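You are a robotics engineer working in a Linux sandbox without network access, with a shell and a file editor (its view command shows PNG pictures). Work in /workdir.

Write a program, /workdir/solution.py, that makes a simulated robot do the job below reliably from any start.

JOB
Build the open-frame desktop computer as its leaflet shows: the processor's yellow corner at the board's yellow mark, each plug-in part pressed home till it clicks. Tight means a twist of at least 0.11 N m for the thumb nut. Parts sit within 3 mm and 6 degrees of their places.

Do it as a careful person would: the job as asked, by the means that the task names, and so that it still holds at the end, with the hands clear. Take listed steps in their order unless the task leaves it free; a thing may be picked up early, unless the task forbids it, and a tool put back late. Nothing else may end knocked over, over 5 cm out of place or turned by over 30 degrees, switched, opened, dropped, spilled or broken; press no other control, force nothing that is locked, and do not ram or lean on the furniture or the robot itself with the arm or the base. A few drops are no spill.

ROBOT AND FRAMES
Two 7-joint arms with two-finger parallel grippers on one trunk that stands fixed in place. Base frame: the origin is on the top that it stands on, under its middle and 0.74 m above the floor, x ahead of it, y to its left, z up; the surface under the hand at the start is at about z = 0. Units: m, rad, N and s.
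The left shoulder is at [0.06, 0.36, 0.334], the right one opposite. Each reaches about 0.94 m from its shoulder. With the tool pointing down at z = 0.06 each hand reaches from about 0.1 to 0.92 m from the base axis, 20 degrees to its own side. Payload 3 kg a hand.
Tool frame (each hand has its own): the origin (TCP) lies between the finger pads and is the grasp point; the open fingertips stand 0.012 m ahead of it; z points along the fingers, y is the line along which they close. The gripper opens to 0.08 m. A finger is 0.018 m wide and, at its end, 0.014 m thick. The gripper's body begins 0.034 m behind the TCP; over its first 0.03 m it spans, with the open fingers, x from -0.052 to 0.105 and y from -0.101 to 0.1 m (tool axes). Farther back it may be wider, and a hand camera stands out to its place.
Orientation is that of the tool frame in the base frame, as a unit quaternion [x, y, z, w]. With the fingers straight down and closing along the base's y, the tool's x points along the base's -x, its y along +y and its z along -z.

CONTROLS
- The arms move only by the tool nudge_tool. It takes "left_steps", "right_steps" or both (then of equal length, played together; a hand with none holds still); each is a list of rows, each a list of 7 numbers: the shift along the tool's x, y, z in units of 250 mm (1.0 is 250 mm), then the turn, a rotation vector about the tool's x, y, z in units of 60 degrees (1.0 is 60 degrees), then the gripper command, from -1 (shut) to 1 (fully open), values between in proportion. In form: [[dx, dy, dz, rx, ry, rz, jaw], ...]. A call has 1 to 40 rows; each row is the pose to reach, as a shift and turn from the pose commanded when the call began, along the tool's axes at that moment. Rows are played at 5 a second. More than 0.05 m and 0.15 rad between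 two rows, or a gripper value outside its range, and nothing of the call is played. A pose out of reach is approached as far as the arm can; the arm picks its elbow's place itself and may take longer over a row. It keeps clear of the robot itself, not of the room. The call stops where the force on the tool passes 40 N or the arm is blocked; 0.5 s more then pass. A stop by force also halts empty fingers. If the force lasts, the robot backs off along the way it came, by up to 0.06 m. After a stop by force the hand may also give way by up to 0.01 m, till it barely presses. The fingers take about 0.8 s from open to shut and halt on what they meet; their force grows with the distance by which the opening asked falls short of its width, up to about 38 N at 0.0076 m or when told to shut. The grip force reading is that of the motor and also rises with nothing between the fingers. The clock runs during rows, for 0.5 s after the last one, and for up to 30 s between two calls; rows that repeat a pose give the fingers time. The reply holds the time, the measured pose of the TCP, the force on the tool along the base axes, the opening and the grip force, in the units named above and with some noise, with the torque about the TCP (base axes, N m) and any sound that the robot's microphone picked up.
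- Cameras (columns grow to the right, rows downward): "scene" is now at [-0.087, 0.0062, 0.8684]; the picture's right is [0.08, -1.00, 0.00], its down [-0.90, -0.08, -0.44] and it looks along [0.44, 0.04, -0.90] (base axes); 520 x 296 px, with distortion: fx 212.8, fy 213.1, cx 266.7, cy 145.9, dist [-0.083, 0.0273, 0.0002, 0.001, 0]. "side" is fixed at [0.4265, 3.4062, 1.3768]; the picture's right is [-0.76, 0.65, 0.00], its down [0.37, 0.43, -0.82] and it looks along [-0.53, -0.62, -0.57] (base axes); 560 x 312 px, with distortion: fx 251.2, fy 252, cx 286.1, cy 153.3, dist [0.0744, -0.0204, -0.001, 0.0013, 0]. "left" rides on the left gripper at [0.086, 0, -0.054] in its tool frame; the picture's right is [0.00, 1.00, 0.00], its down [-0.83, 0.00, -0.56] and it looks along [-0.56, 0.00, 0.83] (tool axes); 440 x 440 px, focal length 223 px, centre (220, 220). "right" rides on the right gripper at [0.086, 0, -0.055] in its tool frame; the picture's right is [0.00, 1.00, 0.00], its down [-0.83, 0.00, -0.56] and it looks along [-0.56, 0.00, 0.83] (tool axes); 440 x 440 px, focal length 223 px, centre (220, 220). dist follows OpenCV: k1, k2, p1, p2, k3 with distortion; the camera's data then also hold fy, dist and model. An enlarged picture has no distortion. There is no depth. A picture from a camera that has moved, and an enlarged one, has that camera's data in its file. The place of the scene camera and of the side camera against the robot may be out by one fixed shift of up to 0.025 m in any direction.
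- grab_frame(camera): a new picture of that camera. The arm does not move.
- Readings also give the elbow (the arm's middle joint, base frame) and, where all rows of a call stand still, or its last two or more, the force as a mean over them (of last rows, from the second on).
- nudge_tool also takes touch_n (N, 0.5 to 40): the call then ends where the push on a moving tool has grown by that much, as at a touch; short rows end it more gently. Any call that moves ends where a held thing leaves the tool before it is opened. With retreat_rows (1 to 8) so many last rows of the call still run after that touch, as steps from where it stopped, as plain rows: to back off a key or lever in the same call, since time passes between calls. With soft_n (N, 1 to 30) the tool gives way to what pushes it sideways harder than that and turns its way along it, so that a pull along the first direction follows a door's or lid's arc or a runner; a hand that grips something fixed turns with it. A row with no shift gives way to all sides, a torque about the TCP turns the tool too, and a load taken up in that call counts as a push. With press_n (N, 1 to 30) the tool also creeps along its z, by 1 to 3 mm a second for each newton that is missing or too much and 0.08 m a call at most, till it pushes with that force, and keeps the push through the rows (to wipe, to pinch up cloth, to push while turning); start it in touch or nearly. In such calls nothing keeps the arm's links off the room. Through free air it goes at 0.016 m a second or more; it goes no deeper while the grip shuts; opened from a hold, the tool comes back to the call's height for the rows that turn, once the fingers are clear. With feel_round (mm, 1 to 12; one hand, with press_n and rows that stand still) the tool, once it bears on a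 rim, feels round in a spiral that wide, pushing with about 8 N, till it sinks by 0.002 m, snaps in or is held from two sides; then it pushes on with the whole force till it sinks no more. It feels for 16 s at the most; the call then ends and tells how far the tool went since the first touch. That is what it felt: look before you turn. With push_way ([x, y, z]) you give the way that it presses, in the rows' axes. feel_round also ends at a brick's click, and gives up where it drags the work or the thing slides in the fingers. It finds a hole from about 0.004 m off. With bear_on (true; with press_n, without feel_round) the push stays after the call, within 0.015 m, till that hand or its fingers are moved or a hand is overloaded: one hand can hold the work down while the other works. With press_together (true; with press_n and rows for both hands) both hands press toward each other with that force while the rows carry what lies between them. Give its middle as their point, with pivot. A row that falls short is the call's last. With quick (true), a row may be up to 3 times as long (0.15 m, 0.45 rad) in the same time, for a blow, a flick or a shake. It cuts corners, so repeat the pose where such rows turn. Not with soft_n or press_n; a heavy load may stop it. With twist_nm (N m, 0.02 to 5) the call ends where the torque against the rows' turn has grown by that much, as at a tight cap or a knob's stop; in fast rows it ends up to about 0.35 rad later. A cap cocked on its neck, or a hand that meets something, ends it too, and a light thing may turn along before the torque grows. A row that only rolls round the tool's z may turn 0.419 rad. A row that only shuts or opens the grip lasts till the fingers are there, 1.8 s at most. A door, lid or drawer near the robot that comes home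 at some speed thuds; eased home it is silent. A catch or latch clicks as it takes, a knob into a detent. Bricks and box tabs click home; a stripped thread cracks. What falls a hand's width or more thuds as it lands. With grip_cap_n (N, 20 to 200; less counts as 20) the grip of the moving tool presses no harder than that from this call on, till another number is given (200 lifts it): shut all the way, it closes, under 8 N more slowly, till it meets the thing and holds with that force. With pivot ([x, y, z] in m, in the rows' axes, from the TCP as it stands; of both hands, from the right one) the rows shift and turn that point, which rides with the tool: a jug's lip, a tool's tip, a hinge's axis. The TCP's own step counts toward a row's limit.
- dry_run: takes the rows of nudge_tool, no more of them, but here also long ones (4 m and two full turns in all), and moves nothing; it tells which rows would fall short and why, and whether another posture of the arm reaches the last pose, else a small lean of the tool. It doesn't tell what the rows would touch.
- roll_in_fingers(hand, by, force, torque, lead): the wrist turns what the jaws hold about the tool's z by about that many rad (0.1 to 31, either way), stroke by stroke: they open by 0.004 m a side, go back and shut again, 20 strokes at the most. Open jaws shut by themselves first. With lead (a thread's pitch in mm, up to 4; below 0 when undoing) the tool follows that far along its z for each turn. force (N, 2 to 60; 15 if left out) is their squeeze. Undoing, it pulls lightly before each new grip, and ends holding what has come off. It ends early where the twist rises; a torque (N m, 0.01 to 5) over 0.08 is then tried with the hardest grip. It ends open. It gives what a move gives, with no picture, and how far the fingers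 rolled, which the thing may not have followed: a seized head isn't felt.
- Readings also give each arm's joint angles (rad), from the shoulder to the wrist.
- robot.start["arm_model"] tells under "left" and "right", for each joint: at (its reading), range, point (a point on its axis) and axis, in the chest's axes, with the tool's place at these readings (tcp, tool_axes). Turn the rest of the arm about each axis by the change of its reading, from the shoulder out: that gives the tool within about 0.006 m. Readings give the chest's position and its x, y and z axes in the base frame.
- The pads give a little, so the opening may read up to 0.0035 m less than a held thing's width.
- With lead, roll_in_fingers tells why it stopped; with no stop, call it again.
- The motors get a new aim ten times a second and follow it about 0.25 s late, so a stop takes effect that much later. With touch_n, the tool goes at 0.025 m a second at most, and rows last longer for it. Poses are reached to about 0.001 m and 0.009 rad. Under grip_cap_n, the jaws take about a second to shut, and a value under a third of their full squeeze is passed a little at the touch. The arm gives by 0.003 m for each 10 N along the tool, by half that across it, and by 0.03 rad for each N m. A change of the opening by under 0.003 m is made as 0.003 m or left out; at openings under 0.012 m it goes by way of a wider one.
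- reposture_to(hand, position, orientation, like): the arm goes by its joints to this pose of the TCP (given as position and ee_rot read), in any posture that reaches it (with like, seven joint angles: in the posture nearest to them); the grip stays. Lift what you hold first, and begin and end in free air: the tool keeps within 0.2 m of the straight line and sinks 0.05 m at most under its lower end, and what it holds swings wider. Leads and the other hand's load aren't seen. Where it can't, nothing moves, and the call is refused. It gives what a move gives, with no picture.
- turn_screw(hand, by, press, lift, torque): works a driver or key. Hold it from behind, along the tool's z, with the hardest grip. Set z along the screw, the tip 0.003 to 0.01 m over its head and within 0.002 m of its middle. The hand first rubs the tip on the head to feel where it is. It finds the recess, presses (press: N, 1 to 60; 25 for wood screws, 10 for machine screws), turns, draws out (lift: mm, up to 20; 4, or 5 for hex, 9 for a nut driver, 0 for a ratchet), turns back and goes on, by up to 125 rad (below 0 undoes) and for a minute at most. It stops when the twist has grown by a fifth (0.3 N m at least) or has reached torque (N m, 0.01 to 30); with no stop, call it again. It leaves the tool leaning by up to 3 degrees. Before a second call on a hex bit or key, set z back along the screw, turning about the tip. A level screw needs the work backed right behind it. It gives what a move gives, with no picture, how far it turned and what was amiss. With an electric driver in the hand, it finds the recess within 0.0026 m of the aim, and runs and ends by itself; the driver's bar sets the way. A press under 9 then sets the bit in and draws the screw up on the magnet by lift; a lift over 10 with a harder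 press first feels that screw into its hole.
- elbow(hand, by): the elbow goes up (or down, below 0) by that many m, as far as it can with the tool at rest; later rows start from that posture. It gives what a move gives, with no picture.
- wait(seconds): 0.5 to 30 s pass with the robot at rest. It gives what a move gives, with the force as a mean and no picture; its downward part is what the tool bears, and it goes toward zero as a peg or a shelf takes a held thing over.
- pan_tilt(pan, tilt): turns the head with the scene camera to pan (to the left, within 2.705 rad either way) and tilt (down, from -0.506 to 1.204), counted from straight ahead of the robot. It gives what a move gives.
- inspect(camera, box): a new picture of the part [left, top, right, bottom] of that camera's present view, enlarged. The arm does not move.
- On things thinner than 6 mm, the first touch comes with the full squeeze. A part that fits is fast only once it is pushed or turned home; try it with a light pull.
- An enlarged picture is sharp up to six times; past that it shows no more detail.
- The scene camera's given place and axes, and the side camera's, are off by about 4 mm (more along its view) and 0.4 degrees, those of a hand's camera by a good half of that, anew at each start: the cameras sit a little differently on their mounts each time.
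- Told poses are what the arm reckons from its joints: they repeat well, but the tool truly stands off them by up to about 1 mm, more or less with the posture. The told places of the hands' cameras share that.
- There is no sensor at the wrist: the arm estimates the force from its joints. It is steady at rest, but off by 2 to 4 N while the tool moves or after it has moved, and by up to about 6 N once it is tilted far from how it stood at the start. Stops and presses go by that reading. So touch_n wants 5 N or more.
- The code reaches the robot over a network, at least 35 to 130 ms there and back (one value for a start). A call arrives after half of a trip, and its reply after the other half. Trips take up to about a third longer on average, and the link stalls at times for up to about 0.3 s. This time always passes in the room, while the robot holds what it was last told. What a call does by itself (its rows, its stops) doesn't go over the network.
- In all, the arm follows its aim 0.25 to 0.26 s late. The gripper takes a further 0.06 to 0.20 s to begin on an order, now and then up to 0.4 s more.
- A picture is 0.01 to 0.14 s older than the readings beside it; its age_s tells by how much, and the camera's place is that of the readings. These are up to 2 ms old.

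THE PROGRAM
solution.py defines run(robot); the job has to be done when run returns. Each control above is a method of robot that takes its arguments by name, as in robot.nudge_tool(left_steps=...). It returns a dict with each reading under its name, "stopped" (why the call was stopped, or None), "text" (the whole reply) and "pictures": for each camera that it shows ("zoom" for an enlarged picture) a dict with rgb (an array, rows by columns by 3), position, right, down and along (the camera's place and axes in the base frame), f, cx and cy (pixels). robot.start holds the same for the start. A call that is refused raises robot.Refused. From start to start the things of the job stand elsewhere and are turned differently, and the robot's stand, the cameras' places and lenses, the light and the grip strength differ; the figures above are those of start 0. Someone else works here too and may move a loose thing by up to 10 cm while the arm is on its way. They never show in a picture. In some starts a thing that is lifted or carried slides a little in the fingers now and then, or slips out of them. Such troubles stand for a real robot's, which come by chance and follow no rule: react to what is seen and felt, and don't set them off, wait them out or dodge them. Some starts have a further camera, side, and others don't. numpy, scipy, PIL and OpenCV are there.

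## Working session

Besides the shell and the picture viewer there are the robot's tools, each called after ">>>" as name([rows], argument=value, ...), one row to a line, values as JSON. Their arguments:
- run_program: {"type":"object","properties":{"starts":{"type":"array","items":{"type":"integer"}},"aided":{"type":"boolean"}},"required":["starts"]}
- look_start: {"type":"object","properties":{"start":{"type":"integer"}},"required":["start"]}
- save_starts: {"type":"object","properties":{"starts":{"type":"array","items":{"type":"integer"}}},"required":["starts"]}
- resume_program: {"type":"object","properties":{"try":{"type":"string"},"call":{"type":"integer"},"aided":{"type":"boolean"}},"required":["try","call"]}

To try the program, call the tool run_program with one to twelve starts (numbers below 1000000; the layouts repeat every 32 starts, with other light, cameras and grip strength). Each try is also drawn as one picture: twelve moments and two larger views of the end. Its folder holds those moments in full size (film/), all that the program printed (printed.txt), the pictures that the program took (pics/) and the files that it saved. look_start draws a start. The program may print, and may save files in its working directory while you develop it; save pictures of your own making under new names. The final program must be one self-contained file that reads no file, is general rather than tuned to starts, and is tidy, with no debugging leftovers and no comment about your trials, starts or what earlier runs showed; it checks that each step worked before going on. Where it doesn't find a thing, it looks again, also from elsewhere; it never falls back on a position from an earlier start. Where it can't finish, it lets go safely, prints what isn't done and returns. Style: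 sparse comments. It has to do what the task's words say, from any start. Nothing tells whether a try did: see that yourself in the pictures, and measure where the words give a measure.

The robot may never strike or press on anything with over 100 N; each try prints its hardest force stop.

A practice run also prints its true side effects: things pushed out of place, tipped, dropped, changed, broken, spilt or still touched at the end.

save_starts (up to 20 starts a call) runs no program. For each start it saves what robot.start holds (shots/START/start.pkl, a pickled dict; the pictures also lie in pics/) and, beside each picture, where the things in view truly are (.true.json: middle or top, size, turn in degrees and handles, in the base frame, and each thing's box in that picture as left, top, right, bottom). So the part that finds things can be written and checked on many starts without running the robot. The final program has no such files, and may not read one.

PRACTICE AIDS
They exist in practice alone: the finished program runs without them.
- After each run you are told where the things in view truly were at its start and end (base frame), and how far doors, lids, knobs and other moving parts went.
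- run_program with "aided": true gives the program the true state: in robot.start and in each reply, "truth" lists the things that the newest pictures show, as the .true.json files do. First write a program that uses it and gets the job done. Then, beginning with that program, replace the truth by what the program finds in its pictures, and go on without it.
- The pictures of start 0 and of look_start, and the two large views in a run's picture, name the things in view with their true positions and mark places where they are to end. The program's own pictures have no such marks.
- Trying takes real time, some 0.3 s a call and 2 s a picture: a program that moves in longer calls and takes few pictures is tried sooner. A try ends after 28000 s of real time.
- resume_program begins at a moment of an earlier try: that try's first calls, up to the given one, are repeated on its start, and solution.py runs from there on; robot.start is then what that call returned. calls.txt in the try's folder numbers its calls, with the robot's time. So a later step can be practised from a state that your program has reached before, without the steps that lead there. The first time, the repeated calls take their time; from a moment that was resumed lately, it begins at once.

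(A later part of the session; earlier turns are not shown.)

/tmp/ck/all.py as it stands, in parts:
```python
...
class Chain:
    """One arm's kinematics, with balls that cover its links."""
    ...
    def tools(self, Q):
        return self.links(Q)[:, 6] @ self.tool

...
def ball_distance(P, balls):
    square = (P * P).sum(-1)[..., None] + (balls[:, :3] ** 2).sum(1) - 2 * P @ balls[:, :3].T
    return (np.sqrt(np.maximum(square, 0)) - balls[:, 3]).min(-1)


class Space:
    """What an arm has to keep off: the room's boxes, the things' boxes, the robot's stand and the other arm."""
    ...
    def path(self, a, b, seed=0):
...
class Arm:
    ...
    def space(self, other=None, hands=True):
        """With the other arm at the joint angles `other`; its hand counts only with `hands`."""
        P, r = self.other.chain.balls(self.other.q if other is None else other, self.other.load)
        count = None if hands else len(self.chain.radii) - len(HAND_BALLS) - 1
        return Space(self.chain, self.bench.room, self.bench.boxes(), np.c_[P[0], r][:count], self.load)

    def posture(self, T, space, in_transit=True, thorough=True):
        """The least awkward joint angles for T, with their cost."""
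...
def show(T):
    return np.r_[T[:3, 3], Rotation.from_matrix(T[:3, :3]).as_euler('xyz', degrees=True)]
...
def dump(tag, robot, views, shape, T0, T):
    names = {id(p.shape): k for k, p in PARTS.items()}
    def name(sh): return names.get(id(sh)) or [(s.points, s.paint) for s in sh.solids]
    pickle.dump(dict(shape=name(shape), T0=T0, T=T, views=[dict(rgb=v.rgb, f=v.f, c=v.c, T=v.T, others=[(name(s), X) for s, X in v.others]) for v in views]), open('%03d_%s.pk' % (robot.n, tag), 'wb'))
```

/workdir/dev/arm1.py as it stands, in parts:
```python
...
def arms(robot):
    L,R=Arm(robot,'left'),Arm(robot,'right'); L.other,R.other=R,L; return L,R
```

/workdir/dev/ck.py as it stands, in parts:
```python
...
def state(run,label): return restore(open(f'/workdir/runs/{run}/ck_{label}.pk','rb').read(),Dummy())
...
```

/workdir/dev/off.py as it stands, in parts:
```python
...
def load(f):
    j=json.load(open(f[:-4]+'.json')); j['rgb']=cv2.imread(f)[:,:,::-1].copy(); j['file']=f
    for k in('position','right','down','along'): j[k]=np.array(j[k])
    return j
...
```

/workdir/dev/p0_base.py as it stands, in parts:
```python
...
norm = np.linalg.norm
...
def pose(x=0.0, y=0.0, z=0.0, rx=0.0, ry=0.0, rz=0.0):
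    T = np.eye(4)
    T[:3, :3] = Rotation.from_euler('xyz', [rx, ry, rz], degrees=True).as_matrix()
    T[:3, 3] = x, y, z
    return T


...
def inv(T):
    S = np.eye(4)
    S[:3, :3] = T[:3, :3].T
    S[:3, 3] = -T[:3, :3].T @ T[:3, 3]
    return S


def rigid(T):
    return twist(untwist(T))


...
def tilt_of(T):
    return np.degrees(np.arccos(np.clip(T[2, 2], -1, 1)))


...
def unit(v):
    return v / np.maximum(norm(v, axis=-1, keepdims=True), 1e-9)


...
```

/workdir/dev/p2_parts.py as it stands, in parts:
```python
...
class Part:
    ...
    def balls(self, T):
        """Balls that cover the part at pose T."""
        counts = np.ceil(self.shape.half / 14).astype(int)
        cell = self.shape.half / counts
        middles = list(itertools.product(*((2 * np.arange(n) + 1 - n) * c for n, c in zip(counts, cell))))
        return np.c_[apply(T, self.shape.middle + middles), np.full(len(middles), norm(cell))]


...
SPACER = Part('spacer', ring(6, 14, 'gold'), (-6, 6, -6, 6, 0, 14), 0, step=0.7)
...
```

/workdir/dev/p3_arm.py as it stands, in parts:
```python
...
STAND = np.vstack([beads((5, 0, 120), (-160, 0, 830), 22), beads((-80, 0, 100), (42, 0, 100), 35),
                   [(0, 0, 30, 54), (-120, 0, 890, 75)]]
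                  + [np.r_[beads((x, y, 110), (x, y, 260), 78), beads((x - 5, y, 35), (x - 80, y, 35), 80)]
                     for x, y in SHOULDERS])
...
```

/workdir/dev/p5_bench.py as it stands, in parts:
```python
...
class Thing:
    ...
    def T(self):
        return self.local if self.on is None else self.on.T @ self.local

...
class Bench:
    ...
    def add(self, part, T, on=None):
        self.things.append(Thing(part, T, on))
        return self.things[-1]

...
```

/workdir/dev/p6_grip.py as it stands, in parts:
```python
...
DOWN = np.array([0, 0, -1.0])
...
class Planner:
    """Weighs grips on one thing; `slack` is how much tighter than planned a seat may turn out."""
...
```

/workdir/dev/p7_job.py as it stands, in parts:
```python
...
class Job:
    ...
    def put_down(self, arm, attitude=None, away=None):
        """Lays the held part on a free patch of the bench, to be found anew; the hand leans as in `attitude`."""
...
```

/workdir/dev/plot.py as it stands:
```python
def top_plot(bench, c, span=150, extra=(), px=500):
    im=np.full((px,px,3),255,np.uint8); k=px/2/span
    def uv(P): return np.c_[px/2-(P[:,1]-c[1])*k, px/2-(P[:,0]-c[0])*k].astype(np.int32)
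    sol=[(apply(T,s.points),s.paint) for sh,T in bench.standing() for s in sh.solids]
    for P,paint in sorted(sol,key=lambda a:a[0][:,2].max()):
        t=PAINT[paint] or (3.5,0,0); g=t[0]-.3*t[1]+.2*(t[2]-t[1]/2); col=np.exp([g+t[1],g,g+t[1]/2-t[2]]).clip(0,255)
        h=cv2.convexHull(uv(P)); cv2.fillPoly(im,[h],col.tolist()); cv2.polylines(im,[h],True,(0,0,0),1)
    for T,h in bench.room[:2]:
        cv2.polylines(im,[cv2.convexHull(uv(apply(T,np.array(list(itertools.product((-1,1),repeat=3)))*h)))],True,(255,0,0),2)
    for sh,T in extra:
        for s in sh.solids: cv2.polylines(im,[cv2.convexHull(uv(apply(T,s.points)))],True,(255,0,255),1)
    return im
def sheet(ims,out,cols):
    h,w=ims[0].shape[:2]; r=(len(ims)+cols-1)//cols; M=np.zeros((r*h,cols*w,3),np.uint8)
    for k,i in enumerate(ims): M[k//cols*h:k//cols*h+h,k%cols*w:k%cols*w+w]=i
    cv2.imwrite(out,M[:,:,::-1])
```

View /workdir/v/a.png

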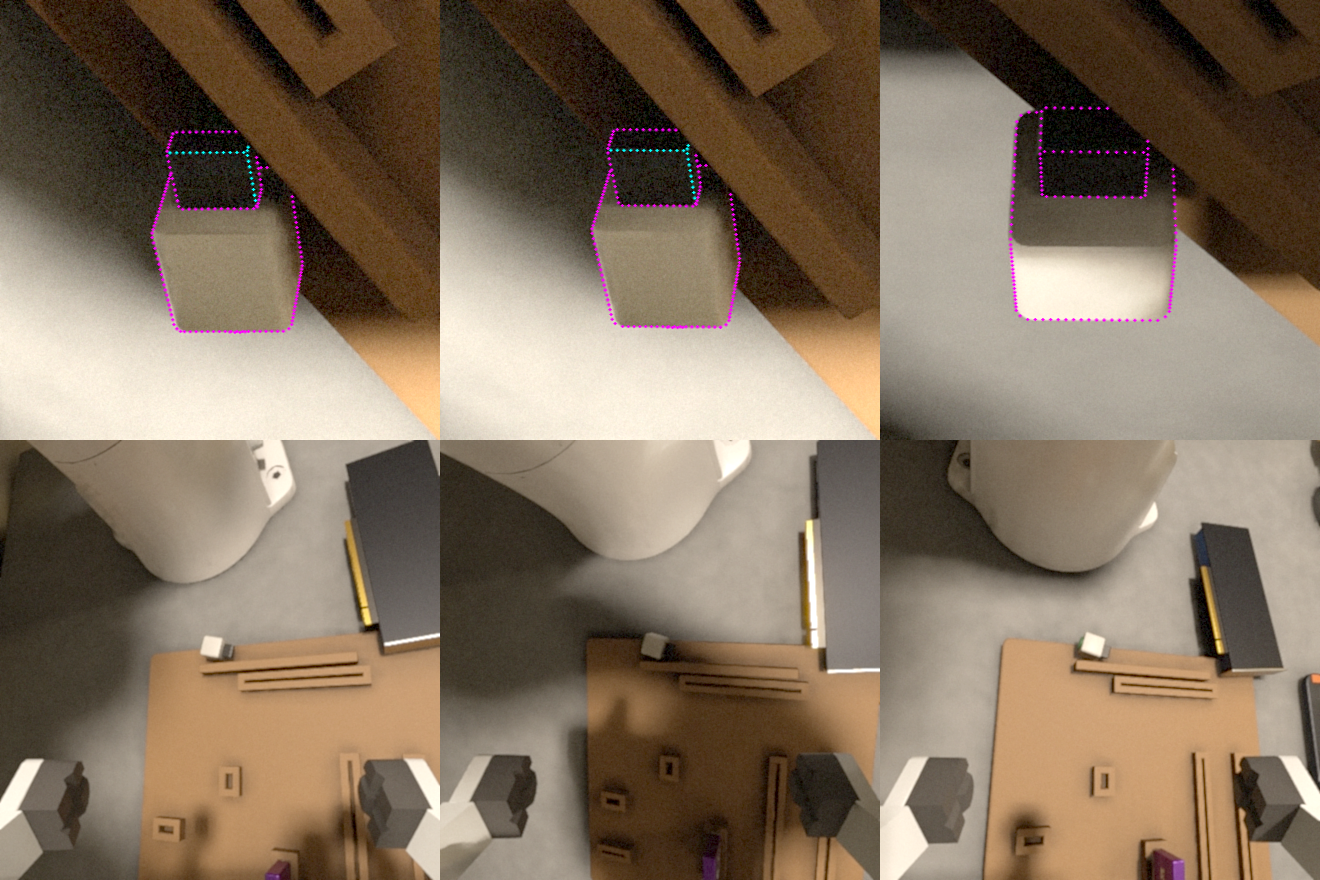

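```bash
cd /workdir && grep -h "^plan" runs/036*/log.txt runs/033*/log.txt | python3 -c "
import sys,re,collections
d=collections.defaultdict(list)
for l in sys.stdin:
    m=re.match(r'plan (.*?) ([\d.]+) (left|right) grip \S+ depth (\S+) open \S+ \S+ (\S+)',l)
    if m: d[m[1]].append('%.0f/%.0f%s'%(float(m[2]),float(m[4]),'' if m[5]=='None' else 'R'))
for k,v in d.items(): print(k,' '.join('%s'%a+('x%d'%n if n>1 else '') for a,n in sorted(collections.Counter(v).items(),key=lambda p:float(p[0].split('/')[0]))))
"
cat > t33.py <<'E'
import re,glob,ast,numpy as np
np.set_printoptions(precision=2,suppress=True,linewidth=200)
R=[];A=[]
for f in glob.glob('runs/03[3-6]*/full.txt'):
    q={};P={};last=None
    for l in open(f):
        m=re.match(r'(left|right)_joint angles: (.*)',l)
        if m: q[m[1]]=np.array(ast.literal_eval(m[2]))
        m=re.match(r'(left|right)_position: (.*)',l)
        if m: P[m[1]]=np.array(ast.literal_eval(m[2]))
        m=re.match(r'#(\d+) reposture_to (\{.*\})(.*)',l)
        if m:
            d=ast.literal_eval(m[2])
            if d['hand'] in q: (R if 'REFUSED' in m[3] else A).append((f[5:16],m[1],d['hand'],q[d['hand']],np.array(d['like']),P[d['hand']],np.array(d['position']),m[3]))
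import pickle; pickle.dump((R,A),open('v/ref.pk','wb'))
print(len(R),len(A),set(r[7] for r in R))
for r in R[::max(1,len(R)//28)]: print(r[0],r[1],r[2][0],r[3],r[4],r[5],r[6])
E
python3 t33.py
```

```text
spacer 2/18 3/11x62 3/20 3/19x2 3/17x9 3/18x4 4/13 4/11 4/8 4/20x2 4/18x3 4/17 5/8x3 5/13 5/11x2 5/6 5/19 6/17 7/12 9/14
main board 2/22x14 3/22
thumb nut 2/20x2 3/12 3/20x7 4/8x21 5/8x10 5/6x2 6/8x14 6/6x3 7/8x8 7/10x3 7/6x2 8/8x2 10/8x2 12/16Rx3 13/12 14/16Rx2
drive 7/6x13 8/6
processor 9/3x4 10/3x7 11/3x5 12/3 13/3 14/3
boot stick 2/22x13 7/6R
wireless card 2/22x7 2/18x6 9/9 14/4R
heat sink 2/22x8 2/18x3 3/22 3/18x4 4/18R
fan 3/11x9 4/11
memory module 4/14x11 4/12x13 5/12 6/10 8/28 9/3x2 10/3x5 17/6R
power button 3/19 3/21 5/18 8/14Rx4 8/11Rx3 10/4R 12/4R 14/3R 21/15
power module 3/14x5 3/11 4/22R 4/14 4/20x2 5/14 7/8R 8/6R 10/9Rx4
graphics card 5/13 7/14R 8/14R 8/8R 9/11R 9/14R
186 6645 {' REFUSED it found no way there; nothing moved'}
036_start12 226 r [ 1.22  0.58  0.04  1.86 -0.04  0.7  -1.84] [ 1.25  0.71  0.04  1.64 -0.04  0.79 -1.82] [0.25 0.25 0.1 ] [0.25 0.3  0.1 ]
036_start12 1814 r [ 1.42  0.42 -1.67  2.86 -2.2  -0.52  2.04] [ 1.11  0.34 -1.37  2.87 -2.1  -0.39  1.92] [ 0.28 -0.36  0.11] [ 0.28 -0.36  0.08]
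036_start12 1835 r [ 1.55  0.5  -1.63  2.77 -1.94 -0.55  2.05] [ 1.27  0.17 -1.07  2.83 -1.09 -0.04  0.26] [ 0.36 -0.31  0.12] [ 0.41 -0.24  0.09]
036_start12 1841 r [ 1.55  0.5  -1.63  2.77 -1.94 -0.55  2.05] [ 0.84  0.3  -0.84  2.76 -1.01 -0.22  1.13] [ 0.36 -0.31  0.12] [ 0.45 -0.3   0.08]
036_start12 1847 r [ 1.55  0.5  -1.63  2.77 -1.94 -0.55  2.05] [ 0.77  0.32 -0.81  2.74 -0.97 -0.21  1.05] [ 0.36 -0.31  0.12] [ 0.47 -0.32  0.07]
036_start12 1853 r [ 1.55  0.5  -1.63  2.77 -1.94 -0.55  2.05] [ 0.67  0.31 -0.77  2.76 -0.91 -0.22  0.93] [ 0.36 -0.31  0.12] [ 0.46 -0.34  0.07]
036_start12 1859 r [ 1.55  0.5  -1.63  2.77 -1.94 -0.55  2.05] [ 0.68  0.32 -0.78  2.73 -0.92 -0.2   0.94] [ 0.36 -0.31  0.12] [ 0.47 -0.35  0.07]
036_start12 1865 r [ 1.55  0.5  -1.63  2.77 -1.94 -0.55  2.05] [ 0.65  0.33 -0.78  2.72 -0.91 -0.2   0.9 ] [ 0.36 -0.31  0.12] [ 0.48 -0.36  0.07]
036_start12 1871 r [ 1.55  0.5  -1.63  2.77 -1.94 -0.55  2.05] [ 0.82  0.28 -0.83  2.8  -0.99 -0.23  1.09] [ 0.36 -0.31  0.12] [ 0.44 -0.3   0.08]
036_start12 1877 r [ 1.55  0.5  -1.63  2.77 -1.94 -0.55  2.05] [ 0.66  0.35 -0.79  2.69 -0.92 -0.19  0.91] [ 0.36 -0.31  0.12] [ 0.49 -0.36  0.08]
036_start12 1883 r [ 1.55  0.5  -1.63  2.77 -1.94 -0.55  2.05] [ 0.64  0.35 -0.78  2.69 -0.91 -0.18  0.88] [ 0.36 -0.31  0.12] [ 0.49 -0.37  0.08]
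036_start12 1889 r [ 1.55  0.5  -1.63  2.77 -1.94 -0.55  2.05] [ 0.64  0.32 -0.85  2.73 -1.04 -0.2   1.21] [ 0.36 -0.31  0.12] [ 0.47 -0.38  0.08]
036_start12 1895 r [ 1.55  0.5  -1.63  2.77 -1.94 -0.55  2.05] [ 0.68  0.38 -0.8   2.63 -0.93 -0.16  0.93] [ 0.36 -0.31  0.12] [ 0.51 -0.37  0.08]
036_start12 1901 r [ 1.55  0.5  -1.63  2.77 -1.94 -0.55  2.05] [ 0.65  0.4  -0.83  2.61 -1.03 -0.15  1.23] [ 0.36 -0.31  0.12] [ 0.51 -0.39  0.08]
036_start12 1907 r [ 1.55  0.5  -1.63  2.77 -1.94 -0.55  2.05] [ 0.87  0.27 -1.03  2.81 -1.11 -0.23  1.33] [ 0.36 -0.31  0.12] [ 0.44 -0.35  0.08]
033_start1/ 795 l [-1.15  0.41  1.56  2.85  2.14 -0.5  -2.84] [-1.17  0.32  1.78  2.95  2.25 -0.4  -2.71] [0.28 0.33 0.1 ] [0.24 0.3  0.1 ]
033_start9/ 207 l [ 0.36  0.19  0.02  2.69  1.98 -0.19  1.73] [0.7  0.3  0.04 2.44 0.96 0.18 1.47] [0.4  0.35 0.08] [0.46 0.04 0.1 ]
033_start5/ 684 l [ 0.94  0.35 -1.    2.73 -1.77 -0.29 -0.18] [ 1.52  0.3  -1.14  2.76 -0.61  0.03  0.71] [0.37 0.3  0.07] [0.45 0.22 0.1 ]
036_start9/ 217 l [ 0.76 -0.02 -0.19  2.49  2.83 -0.52  0.4 ] [ 0.87  0.12 -0.13  2.41  1.89 -0.17  0.75] [0.37 0.23 0.19] [0.5  0.12 0.2 ]
036_start3/ 100 l [ 1.45 -0.11 -1.59  2.72 -2.08  0.07  1.03] [ 1.84  0.29 -2.22  2.82 -2.68 -0.55  1.47] [0.44 0.33 0.13] [0.26 0.4  0.15]
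036_start3/ 383 l [-1.01  0.18  1.8   2.88 -0.52  0.35  0.65] [-1.21  0.4   1.89  3.01 -0.99  0.46  1.  ] [0.27 0.09 0.1 ] [0.22 0.12 0.1 ]
036_start3/ 605 l [ 2.2  -0.09 -1.4   3.03 -0.58  0.15  0.74] [ 1.72 -0.93 -0.9   2.97 -0.81  1.04  0.93] [0.22 0.12 0.07] [0.22 0.12 0.21]
036_start6/ 677 l [ 0.78 -0.47 -0.48  2.73 -1.15  0.76 -0.97] [ 1.64  0.17 -1.03  2.91 -2.35 -0.2  -1.92] [0.48 0.27 0.28] [0.18 0.21 0.07]
036_start10 1985 l [ 1.11 -0.96 -0.41  2.66 -0.02  0.79 -0.48] [ 1.31 -0.61 -0.55  2.72  0.06  0.36 -0.54] [0.35 0.1  0.48] [0.37 0.02 0.37]
036_start13 907 r [ 1.54  1.72 -1.91  3.03  1.25  1.76 -0.43] [ 1.07  0.93 -1.17  2.88  1.01  1.53  0.  ] [ 0.26 -0.5   0.2 ] [ 0.15 -0.4   0.06]
036_start13 1419 r [ 0.31 -0.09  0.04  2.77  0.04  1.75  0.84] [-0.31  0.04 -0.04  2.88 -0.35  1.44 -0.03] [ 0.18 -0.31  0.21] [ 0.14 -0.46  0.14]
036_start13 1438 r [ 0.35 -0.15  0.01  2.77  0.04  1.78  0.83] [-0.38 -0.    0.06  2.86 -0.31  1.5  -0.08] [ 0.18 -0.31  0.22] [ 0.15 -0.45  0.15]
036_start1/ 768 l [ 0.39  0.15  0.33  2.98  2.06 -0.05 -2.4 ] [ 0.53  0.18  0.05  2.51  1.42  0.25 -0.92] [0.24 0.3  0.05] [0.48 0.12 0.12]
036_start1/ 777 l [-1.69  0.33  2.21  2.88  2.67 -0.57 -3.22] [-0.77  0.34  1.47  2.67  1.78 -0.2  -1.61] [0.23 0.3  0.15] [0.39 0.16 0.12]
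033_start2/ 1741 r [ 0.9   0.35  0.62  2.3  -0.37  0.58  0.94] [ 1.    0.43  0.61  2.19 -0.42  0.62  1.04] [0.07 0.17 0.12] [0.03 0.2  0.12]
033_start6/ 682 r [ 1.42  0.5   0.02  2.09 -0.02  0.56  0.06] [ 1.42  0.44  0.02  2.1  -0.02  0.61  0.05] [0.14 0.22 0.08] [0.14 0.22 0.11]
```

```bash
cd /workdir && cat > t34.py <<'E'
import sys; sys.path.insert(0,'dev')
from off import *
import pickle
st=pickle.load(open('shots/0/start.pkl','rb'))
ch={s:Chain(st['arm_model'][s],pose(*(1000*np.array(st['chest position'])))) for s in ('left','right')}
R,A=pickle.load(open('v/ref.pk','rb'))
np.set_printoptions(precision=2,suppress=True,linewidth=200)
def feat(r):
    Q=np.linspace(r[3],r[4],25); T=ch[r[2]].tools(Q); P=T[:,:3,3]
    sink=min(P[0,2],P[-1,2])-P[:,2].min(); d=unit(P[-1]-P[0]); dev=norm((P-P[0])-np.outer((P-P[0])@d,d),axis=1).max()
    sp=Space(ch[r[2]],[(pose(5000),np.ones(3))],[],())
    B,rad=ch[r[2]].balls(Q); low=(B[:,:,2]-rad).min()
    own=(ball_distance(B[:,7:],STAND)-rad[7:]).min()
    return np.array([sink,dev,P[:,2].min(),low,own,np.abs(r[4]-r[3]).max(),abs(r[4][5]),abs(r[4][4]-r[3][4]),tilt_of(T[-1]@pose(rx=180)),max(tilt_of(x@pose(rx=180)) for x in T)])
print('sink dev minz low own dq q6 dq5 tilt maxtilt')
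seen=set()
for r in R:
    k=(r[0],tuple(r[3].round(1)))
    if k in seen: continue
    seen.add(k); print('R',r[0],r[1],feat(r))
FA=np.array([feat(r) for r in A if np.abs(r[4]-r[3]).max()>0.5])
print(len(FA),'\nmax',FA.max(0),'\n99',np.percentile(FA,99,0),'\n1',np.percentile(FA,1,0),'\nmin',FA.min(0))
m=(FA[:,6]<.25)&(FA[:,7]>.7); print(m.sum()); print(FA[m][:12])
E
python3 t34.py
```

```text
sink dev minz low own dq q6 dq5 tilt maxtilt
R 036_start12 226 [  0.     0.5  102.89  90.85  52.75   0.22   0.79   0.     0.09   0.09]
R 036_start12 399 [  0.     0.17 110.29  98.17  27.1    0.07   0.5    0.01   0.25   0.25]
R 036_start12 418 [  0.     7.05 134.69 110.24  72.36   1.43   0.     1.12  21.24  23.79]
R 036_start12 420 [  0.18   8.48 174.36 149.9   83.16   0.89   0.15   0.89  29.27  29.27]
R 036_start12 431 [  6.39  50.85  61.67  49.1  -21.67   1.12   0.16   0.16   0.03  10.98]
R 036_start12 1814 [ 0.    1.15 79.78 67.72 29.38  0.31  0.39  0.09  0.07  0.24]
R 036_start12 1827 [ 8.82 20.1  76.05 63.03 48.47  1.09  0.03  1.09 17.68 17.68]
R 036_start12 1830 [  1.01  18.31  79.88  67.03 101.46   0.93   0.1    0.93  17.69  18.05]
R 036_start12 1834 [ 20.35  40.35  92.55  71.48 100.49   2.15   0.12   1.04  21.54  21.54]
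R 036_start12 2340 [  0.    35.26 462.14 272.1   83.47   0.85   0.42   0.85 103.91 103.91]
R 036_start12 2363 [  0.   209.26 174.12 151.26  38.87   1.11   1.88   1.11  81.92  84.54]
R 036_start12 2546 [  0.   116.08  46.67  34.56  58.27   2.21   1.09   0.34  50.93  50.93]
R 036_start12 2550 [  1.36  69.12 110.46  78.42 155.72   1.48   1.09   0.04  50.93  50.93]
R 036_start12 2552 [ 11.19  27.52 145.51 114.08 156.69   0.74   1.2    0.01  42.94  42.94]
R 033_start1/ 795 [ 0.    3.27 99.47 87.36 30.35  0.22  0.4   0.1   0.03  0.3 ]
R 033_start4/ 136 [ 0.    2.9  73.43 60.33 25.34  0.79  0.33  0.27  1.97  1.97]
R 033_start4/ 1401 [ 0.19 10.11 64.85 50.21 40.07  0.58  0.06  0.27 25.7  25.7 ]
R 033_start4/ 1403 [  0.    55.56  78.23  52.45 103.51   1.76   0.95   0.77  65.2   65.2 ]
R 033_start4/ 1499 [ 0.    7.95 78.87 66.71 41.85  0.97  0.43  0.97  0.48  1.53]
R 033_start9/ 207 [  0.    44.71  85.65  71.68 140.22   1.03   0.18   1.03  19.19  19.89]
R 033_start5/ 678 [14.64 46.49 61.13 45.56 33.65  1.14  0.05  1.14 24.3  24.3 ]
R 033_start5/ 682 [  0.    12.09  64.86  46.46 123.21   0.63   0.11   0.63  23.66  23.66]
R 036_start9/ 210 [ 0.16 30.22 90.24 72.42 98.02  1.05  0.18  1.05 18.18 18.53]
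R 036_start9/ 212 [  0.    24.14 130.86 112.86 124.48   0.87   0.03   0.87  26.95  26.95]
R 036_start9/ 214 [  0.42  30.65 187.2  164.13 182.23   0.94   0.16   0.94  34.42  34.42]
R 036_start3/ 95 [ 17.58  29.27 136.55 109.01  36.12   0.88   0.55   0.84   0.01  38.88]
R 036_start3/ 97 [ 32.75  65.81 121.39  95.89  36.12   1.04   0.55   1.     0.01  38.88]
R 036_start3/ 100 [ 14.73  23.69 118.09  94.3   36.12   0.63   0.55   0.6    0.01  26.12]
R 036_start3/ 106 [ 0.    4.84 58.63 43.01 17.13  0.73  0.3   0.11  4.53  4.53]
R 036_start3/ 118 [ 0.19 15.23 84.59 70.73 33.99  1.5   0.01  0.81 19.06 19.06]
R 036_start3/ 121 [  1.31   8.36 108.29  87.99  29.81   1.06   0.2    0.67  14.5   14.5 ]
R 036_start3/ 123 [  0.     7.81 106.25  79.93 101.87   1.06   0.13   0.68  19.3   19.68]
R 036_start3/ 383 [  2.14   2.34 102.44  90.34  59.18   0.46   0.46   0.46   0.03   1.39]
R 036_start3/ 385 [ 0.   10.63 68.81 56.79 51.79  0.73  0.16  0.04  0.04  2.21]
R 036_start3/ 416 [ 0.   42.66 73.   60.98 55.43  0.9   1.05  0.24  0.03  8.39]
R 036_start3/ 546 [ 0.   22.55 40.31 28.16 56.43  0.89  0.63  0.6   2.47  2.5 ]
R 036_start3/ 555 [ 0.    1.94 57.84 45.18 39.92  0.69  0.18  0.3   2.47  2.51]
R 036_start3/ 574 [ 0.28 13.72 67.63 55.49 51.54  0.71  0.15  0.13  0.04  2.99]
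R 036_start3/ 605 [ 0.   40.72 73.93 61.77 55.46  0.9   1.04  0.23  0.03  7.95]
R 036_start3/ 761 [ 1.85  1.94 58.93 46.77 35.77  0.74  0.17  0.52  0.15  0.61]
R 036_start6/ 647 [ 0.    0.59 79.98 67.84 18.89  0.1   0.55  0.01  0.09  0.25]
R 036_start6/ 650 [ 0.    0.41 79.67 67.48 14.12  0.09  0.63  0.    0.26  0.3 ]
R 036_start6/ 668 [ 0.    0.55 57.9  45.84 16.72  0.09  0.51  0.01  0.16  0.44]
R 036_start6/ 670 [ 0.    0.12 36.94 24.88 15.79  0.05  0.47  0.    0.16  0.31]
R 036_start6/ 677 [  0.   105.73  66.87  53.64  32.29   1.19   0.2    1.19   0.16  36.46]
R 036_start6/ 680 [ 0.   36.41 66.87 53.73 32.29  0.63  0.2   0.63  0.16 31.81]
R 036_start6/ 682 [ 0.   65.57 66.87 54.78 32.29  1.06  0.2   1.06  0.16 31.84]
R 036_start10 189 [ 1.09  1.89 62.8  50.69 41.05  0.76  0.16  0.44  0.12  0.41]
R 036_start10 1971 [  0.    23.15 372.35 272.1  145.33   0.81   0.07   0.28  51.08  53.2 ]
R 036_start10 1973 [  0.     1.89 400.37 272.1  137.06   0.23   0.35   0.08  51.41  51.61]
R 036_start10 1985 [  0.     7.09 372.19 272.1  220.38   0.43   0.36   0.08  38.76  39.22]
R 036_start10 1999 [  0.     7.66 386.34 272.1  326.59   0.41   1.39   0.08  12.42  12.53]
R 036_start13 152 [ 6.56 54.1  55.96 33.12 33.99  1.08  0.86  0.02 49.8  49.8 ]
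R 036_start13 157 [  0.   101.41 751.04 272.1   30.2    0.91   1.14   0.28 117.61 119.92]
R 036_start13 159 [  0.   103.48 831.88 272.1   24.33   1.06   0.8    1.06  98.33 109.28]
R 036_start13 907 [  0.    42.6   57.66  16.86 -13.1    0.79   1.53   0.23  55.03  55.03]
R 036_start13 1016 [ 0.    2.35 82.4  70.37 61.86  0.18  0.23  0.13  0.28  0.78]
R 036_start13 1356 [  0.    14.97 377.82 266.96  41.68   0.73   2.1    0.    12.98  31.56]
R 036_start13 1358 [  0.    18.42 377.82 266.96  41.68   0.76   2.1    0.    12.98  31.57]
R 036_start13 1360 [  0.    25.54 377.82 266.96  41.68   0.83   2.1    0.    12.98  31.46]
R 036_start13 1417 [  0.    18.05 139.24  98.35   5.25   0.87   1.44   0.39  70.62  73.32]
R 036_start13 1419 [  0.    19.61 139.24  98.35   5.25   0.87   1.44   0.39  70.62  73.15]
R 036_start13 1421 [  0.    26.46 139.24  98.35   5.25   0.87   1.44   0.39  70.62  73.32]
R 036_start13 1425 [  0.     8.22 150.3   98.42   9.44   0.41   1.58   0.15  69.84  81.24]
R 036_start13 1427 [  0.     6.48 172.39 116.28   9.44   0.43   1.58   0.15  69.84  81.21]
R 036_start13 1429 [  0.     7.53 172.39 116.28   9.44   0.47   1.58   0.16  69.84  81.21]
R 036_start13 1436 [  0.    16.95 153.13 112.58  12.81   0.91   1.5    0.35  70.31  71.89]
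R 036_start13 1438 [  0.    18.57 153.13 112.58  12.81   0.91   1.5    0.35  70.31  71.72]
R 036_start13 1440 [  0.    25.67 153.13 112.58  12.81   0.92   1.5    0.35  70.31  71.55]
R 036_start14 227 [ 0.    3.6  61.7  47.91 33.8   0.71  0.32  0.21  2.75  2.75]
R 036_start14 239 [ 6.09 29.34 80.38 56.73 45.92  0.87  0.04  0.87 26.36 26.36]
R 036_start14 241 [  0.    30.17 114.12  85.91  42.84   0.97   0.08   0.97  28.46  28.46]
R 036_start1/ 138 [ 0.    8.81 74.07 62.02 52.05  0.99  0.2   0.99  0.09  0.29]
R 036_start1/ 768 [ 0.22 21.8  45.94 33.63 29.64  1.48  0.25  0.63 27.57 27.57]
R 036_start1/ 770 [ 0.    5.77 76.38 62.19 20.48  1.14  0.55  0.29  0.05  3.48]
R 036_start1/ 772 [ 4.79 22.62 82.22 64.01 22.01  1.43  0.04  0.84 21.58 21.58]
R 036_start1/ 775 [  0.    24.53 123.73 100.71  24.22   1.61   0.2    0.89  23.18  23.18]
R 036_start1/ 779 [  0.    21.99 111.92  94.56 149.92   1.01   0.17   0.76  28.92  30.65]
R 036_start1/ 781 [  0.    40.48 114.22  93.29 186.43   1.18   0.09   1.11  31.81  34.16]
R 033_start2/ 199 [  0.     0.45 114.03 101.92  28.26   0.34   0.51   0.02   0.13   0.19]
R 033_start2/ 202 [  0.     2.37 114.18 102.11  36.04   0.48   0.55   0.35   0.25   0.55]
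R 033_start2/ 247 [ 0.   13.8  83.52 71.52 78.93  0.61  0.51  0.3   0.1   1.75]
R 033_start2/ 1741 [  0.     0.65 122.66 110.31  26.76   0.11   0.62   0.05   0.94   0.94]
R 034_start33 193 [ 0.    8.24 74.27 62.2  51.75  0.96  0.2   0.96  0.08  0.3 ]
R 034_start33 317 [  0.    52.74  42.76  30.5  174.73   1.55   0.05   0.29  44.1   44.1 ]
R 034_start33 586 [  0.    16.57  86.68  60.94 160.66   1.55   0.27   1.    24.71  26.18]
R 034_start33 1496 [  0.    21.66 162.01 144.5  305.31   3.57   1.7    0.69  60.6   60.6 ]
R 033_start6/ 679 [ 0.    0.56 80.14 68.07 18.22  0.09  0.55  0.01  0.09  0.2 ]
R 033_start6/ 682 [ 0.    0.23 80.54 68.53 14.48  0.06  0.61  0.    0.17  0.19]
R 034_start32 1326 [ 21.4   31.9  136.93  96.83  15.87   0.7    1.51   0.33  69.29  69.29]
R 034_start32 1328 [ 11.65  36.79 146.68 100.52  15.87   0.72   1.51   0.3   69.29  69.29]
R 034_start32 1330 [  1.97  46.9  156.36 100.52  15.87   0.79   1.51   0.27  69.29  69.29]
R 035_start39 481 [  0.     2.43 194.15 181.99  42.47   0.35   1.22   0.24   0.21   0.24]
R 035_start39 483 [ 0.   17.42 42.94 30.91 -3.36  0.95  0.88  0.83  0.21  1.43]
3149 
max [  67.43  167.58 1068.29  272.1   345.1     4.23    2.64    1.2   149.5   149.5 ] 
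99 [ 12.76  83.09 480.12 272.1  324.66   2.37   1.98   1.05  79.41  87.44] 
1 [ 0.    1.15 43.16 30.8  18.42  0.52  0.06  0.    0.    0.09] 
min [  0.     0.17  29.11  15.59 -11.54   0.5    0.     0.     0.     0.03]
49
[[  0.   140.33 143.22 115.3   42.55   0.94   0.02   0.92  36.07  45.98]
 [  0.    37.28 138.73 108.59  36.55   1.05   0.21   1.05  47.71  47.83]
 [  7.94   8.08  56.04  43.6   34.55   0.81   0.25   0.71   0.02   2.55]
 [  0.    18.67 100.75  86.41 126.2    0.96   0.03   0.95  17.42  17.42]
 [  3.    38.96  80.97  67.21  31.11   0.96   0.04   0.96  22.77  22.77]
 [  0.    32.74  94.38  76.83 144.82   0.97   0.24   0.97  23.63  26.59]
 [  0.     3.32  79.78  67.65  63.84   0.99   0.2    0.99   0.04   0.79]
 [  0.    35.38  67.79  52.4  114.24   1.09   0.09   1.09  15.64  15.66]
 [  0.    16.48  80.75  65.04 100.49   0.75   0.12   0.75  17.31  17.31]
 [  0.    51.82 123.79 111.61  84.82   0.79   0.03   0.79  59.42  59.42]
 [  0.    38.62 125.36 102.21 130.27   0.91   0.22   0.91  24.91  26.95]
 [ 18.04  31.29 112.78  92.13  38.27   1.08   0.2    0.88  24.74  24.74]]
```

```bash
cd /workdir && cat dev/ck.py | head -40; grep -c "PUT DOWN" runs/036*/log.txt; grep -A3 "PUT DOWN" runs/036_start12/log.txt | cut -c1-150 | head -24
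```

```text
import glob,os,sys
os.makedirs('/tmp/ck',exist_ok=True)
_src=''.join(open(p).read() for p in sorted(glob.glob('/workdir/dev/p[0-9]_*.py')))+'\n'+open('/workdir/dev/dev.py').read().replace("open('log.txt', 'w')","sys.stdout")
open('/tmp/ck/all.py','w').write(_src); exec(compile(_src,'/tmp/ck/all.py','exec'))
class Dummy: n=0
def state(run,label): return restore(open(f'/workdir/runs/{run}/ck_{label}.pk','rb').read(),Dummy())
exec(open('/workdir/dev/plot.py').read())
runs/036_start1/log.txt:0
runs/036_start10/log.txt:2
runs/036_start11/log.txt:0
runs/036_start12/log.txt:5
runs/036_start13/log.txt:0
runs/036_start14/log.txt:0
runs/036_start15/log.txt:0
runs/036_start3/log.txt:4
runs/036_start6/log.txt:1
runs/036_start7/log.txt:0
runs/036_start8/log.txt:0
runs/036_start9/log.txt:2
PUT DOWN spacer
#129 nudge_tool {'touch_n': 6} z 18.8 F -0.2,1.4,-1.8 Mz -0.09 w 10.5 stopped in row 10 (right hand): TOUCH (on line)
LOST spacer 300.1,460.3,0.2,0.1,0.2,-0.2
    option 1.12 0.63 1.11 0 301.3,460.6,0.1,0.2,-0.8,97.0
--
PUT DOWN main board
#242 nudge_tool {'touch_n': 6} z 23.8 F -1.4,0.3,-2.7 Mz 0.13 w 24.8 stopped in row 9 (right hand): TOUCH (on line)
LOST main board 500.0,-479.9,3.4,0.0,0.0,29.5
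    option 0.52 0.49 0.67 0 499.6,-479.7,3.8,-0.2,-0.9,29.7
--
PUT DOWN boot stick
#1839 reposture_to REFUSED it found no way there; nothing moved
#1840 reposture_to REFUSED it found no way there; nothing moved
#1841 reposture_to REFUSED it found no way there; nothing moved
--
PUT DOWN memory module
#2246 nudge_tool {'touch_n': 6} z 43.9 F -1.0,0.6,1.6 Mz 0.41 w 4.9 stopped in row 9 (left hand): TOUCH (on line)
LOST memory module 459.7,340.0,1.3,-0.3,-0.1,-60.1
    option 2.11 0.74 1.65 0 457.0,347.9,3.2,-40.1,89.0,-101.5
--
PUT DOWN power button
#2389 nudge_tool {'touch_n': 6} z 19.4 F -1.9,1.5,1.5 Mz 0.05 w 15.1 stopped in row 10 (left hand): TOUCH (on line)
LOST power button 472.6,-321.6,7.5,154.1,-89.5,-159.8
    option 0.37 0.53 0.62 0 473.1,-315.0,9.3,30.0,88.6,-136.0
```

```bash
cd /workdir && cat > t35.py <<'E'
import sys; sys.path.insert(0,'dev')
from ck import *
job=state('036_start9','18'); b=job.bench; arm=b.arms[0]
th=min([t for t in b.things if t.part is SPACER],key=lambda t:norm(t.middle-(215,287,7)))
arm.q=np.array([0.764,-0.016,-0.192,2.491,2.834,-0.515,0.398]); arm.T=arm.aim=rigid(arm.chain.tools(arm.q)[0]); print(show(arm.T))
th.local=inv(pose(0,0,15,180,0,180)); th.on=arm
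b.use=lambda a:None
def go(T,q=None):
    print('go',show(T),arm.posture(T,arm.space())[0]); return False
arm.go=go
_e=Planner.easiest
def e(self,arm,options):
    r=_e(self,arm,options); print([round(o[0],1) for o in options],r[0]); return r
Planner.easiest=e
try: job.put_down(arm)
except Trouble as t: print(t)
E
python3 t35.py | head -8 | sed 's/np.float64//g'; grep -E "^#22[0-3]" runs/036_start9/full.txt | cut -c1-200
```

```text
[ 366.92  226.13  187.45 -172.93  -10.82  -25.33]
PUT DOWN spacer
[inf, inf, inf, inf, inf, inf, inf, inf, inf, inf, inf, inf] inf
[inf, inf, inf, inf, inf, inf, inf, inf, inf, inf, inf, inf] inf
[inf, inf, inf, inf, inf, inf, inf, inf, inf, inf, inf, inf] inf
[inf, inf, inf, inf, inf, inf, inf, inf, inf, inf, inf, inf] inf
[inf, inf, inf, inf, inf, inf, inf, inf, inf, inf, inf, inf] inf
[inf, inf, inf, inf, inf, inf, inf, inf, inf, inf, inf, inf] inf
#220 reposture_to {'hand': 'left', 'position': [0.5072076708282447, 0.09646356119194786, 0.2021333410449284], 'like': [0.8821925576675196, 0.14417377174837498, -0.12871583985573887, 2.3598357685018745
#221 reposture_to {'hand': 'left', 'position': [0.5468039208462153, 0.20090717857026, 0.4000980416830306], 'like': [0.5093390650138548, -0.3905162155778347, -0.1280303337660717, 2.5077063622172817, 1.
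#222 reposture_to {'hand': 'left', 'position': [0.4359715184960837, 0.18592291998793836, 0.5251968048582002], 'like': [0.25467813002770967, -0.7650324311556694, -0.06406066753214337, 2.524412724434563
#223 reposture_to {'hand': 'left', 'position': [0.26, 0.36, 0.48], 'like': [1.7195041564504548e-05, -1.139548646733504, -9.100129821504212e-05, 2.541119086651845, -0.00010281941236962374, 1.7398619196
```

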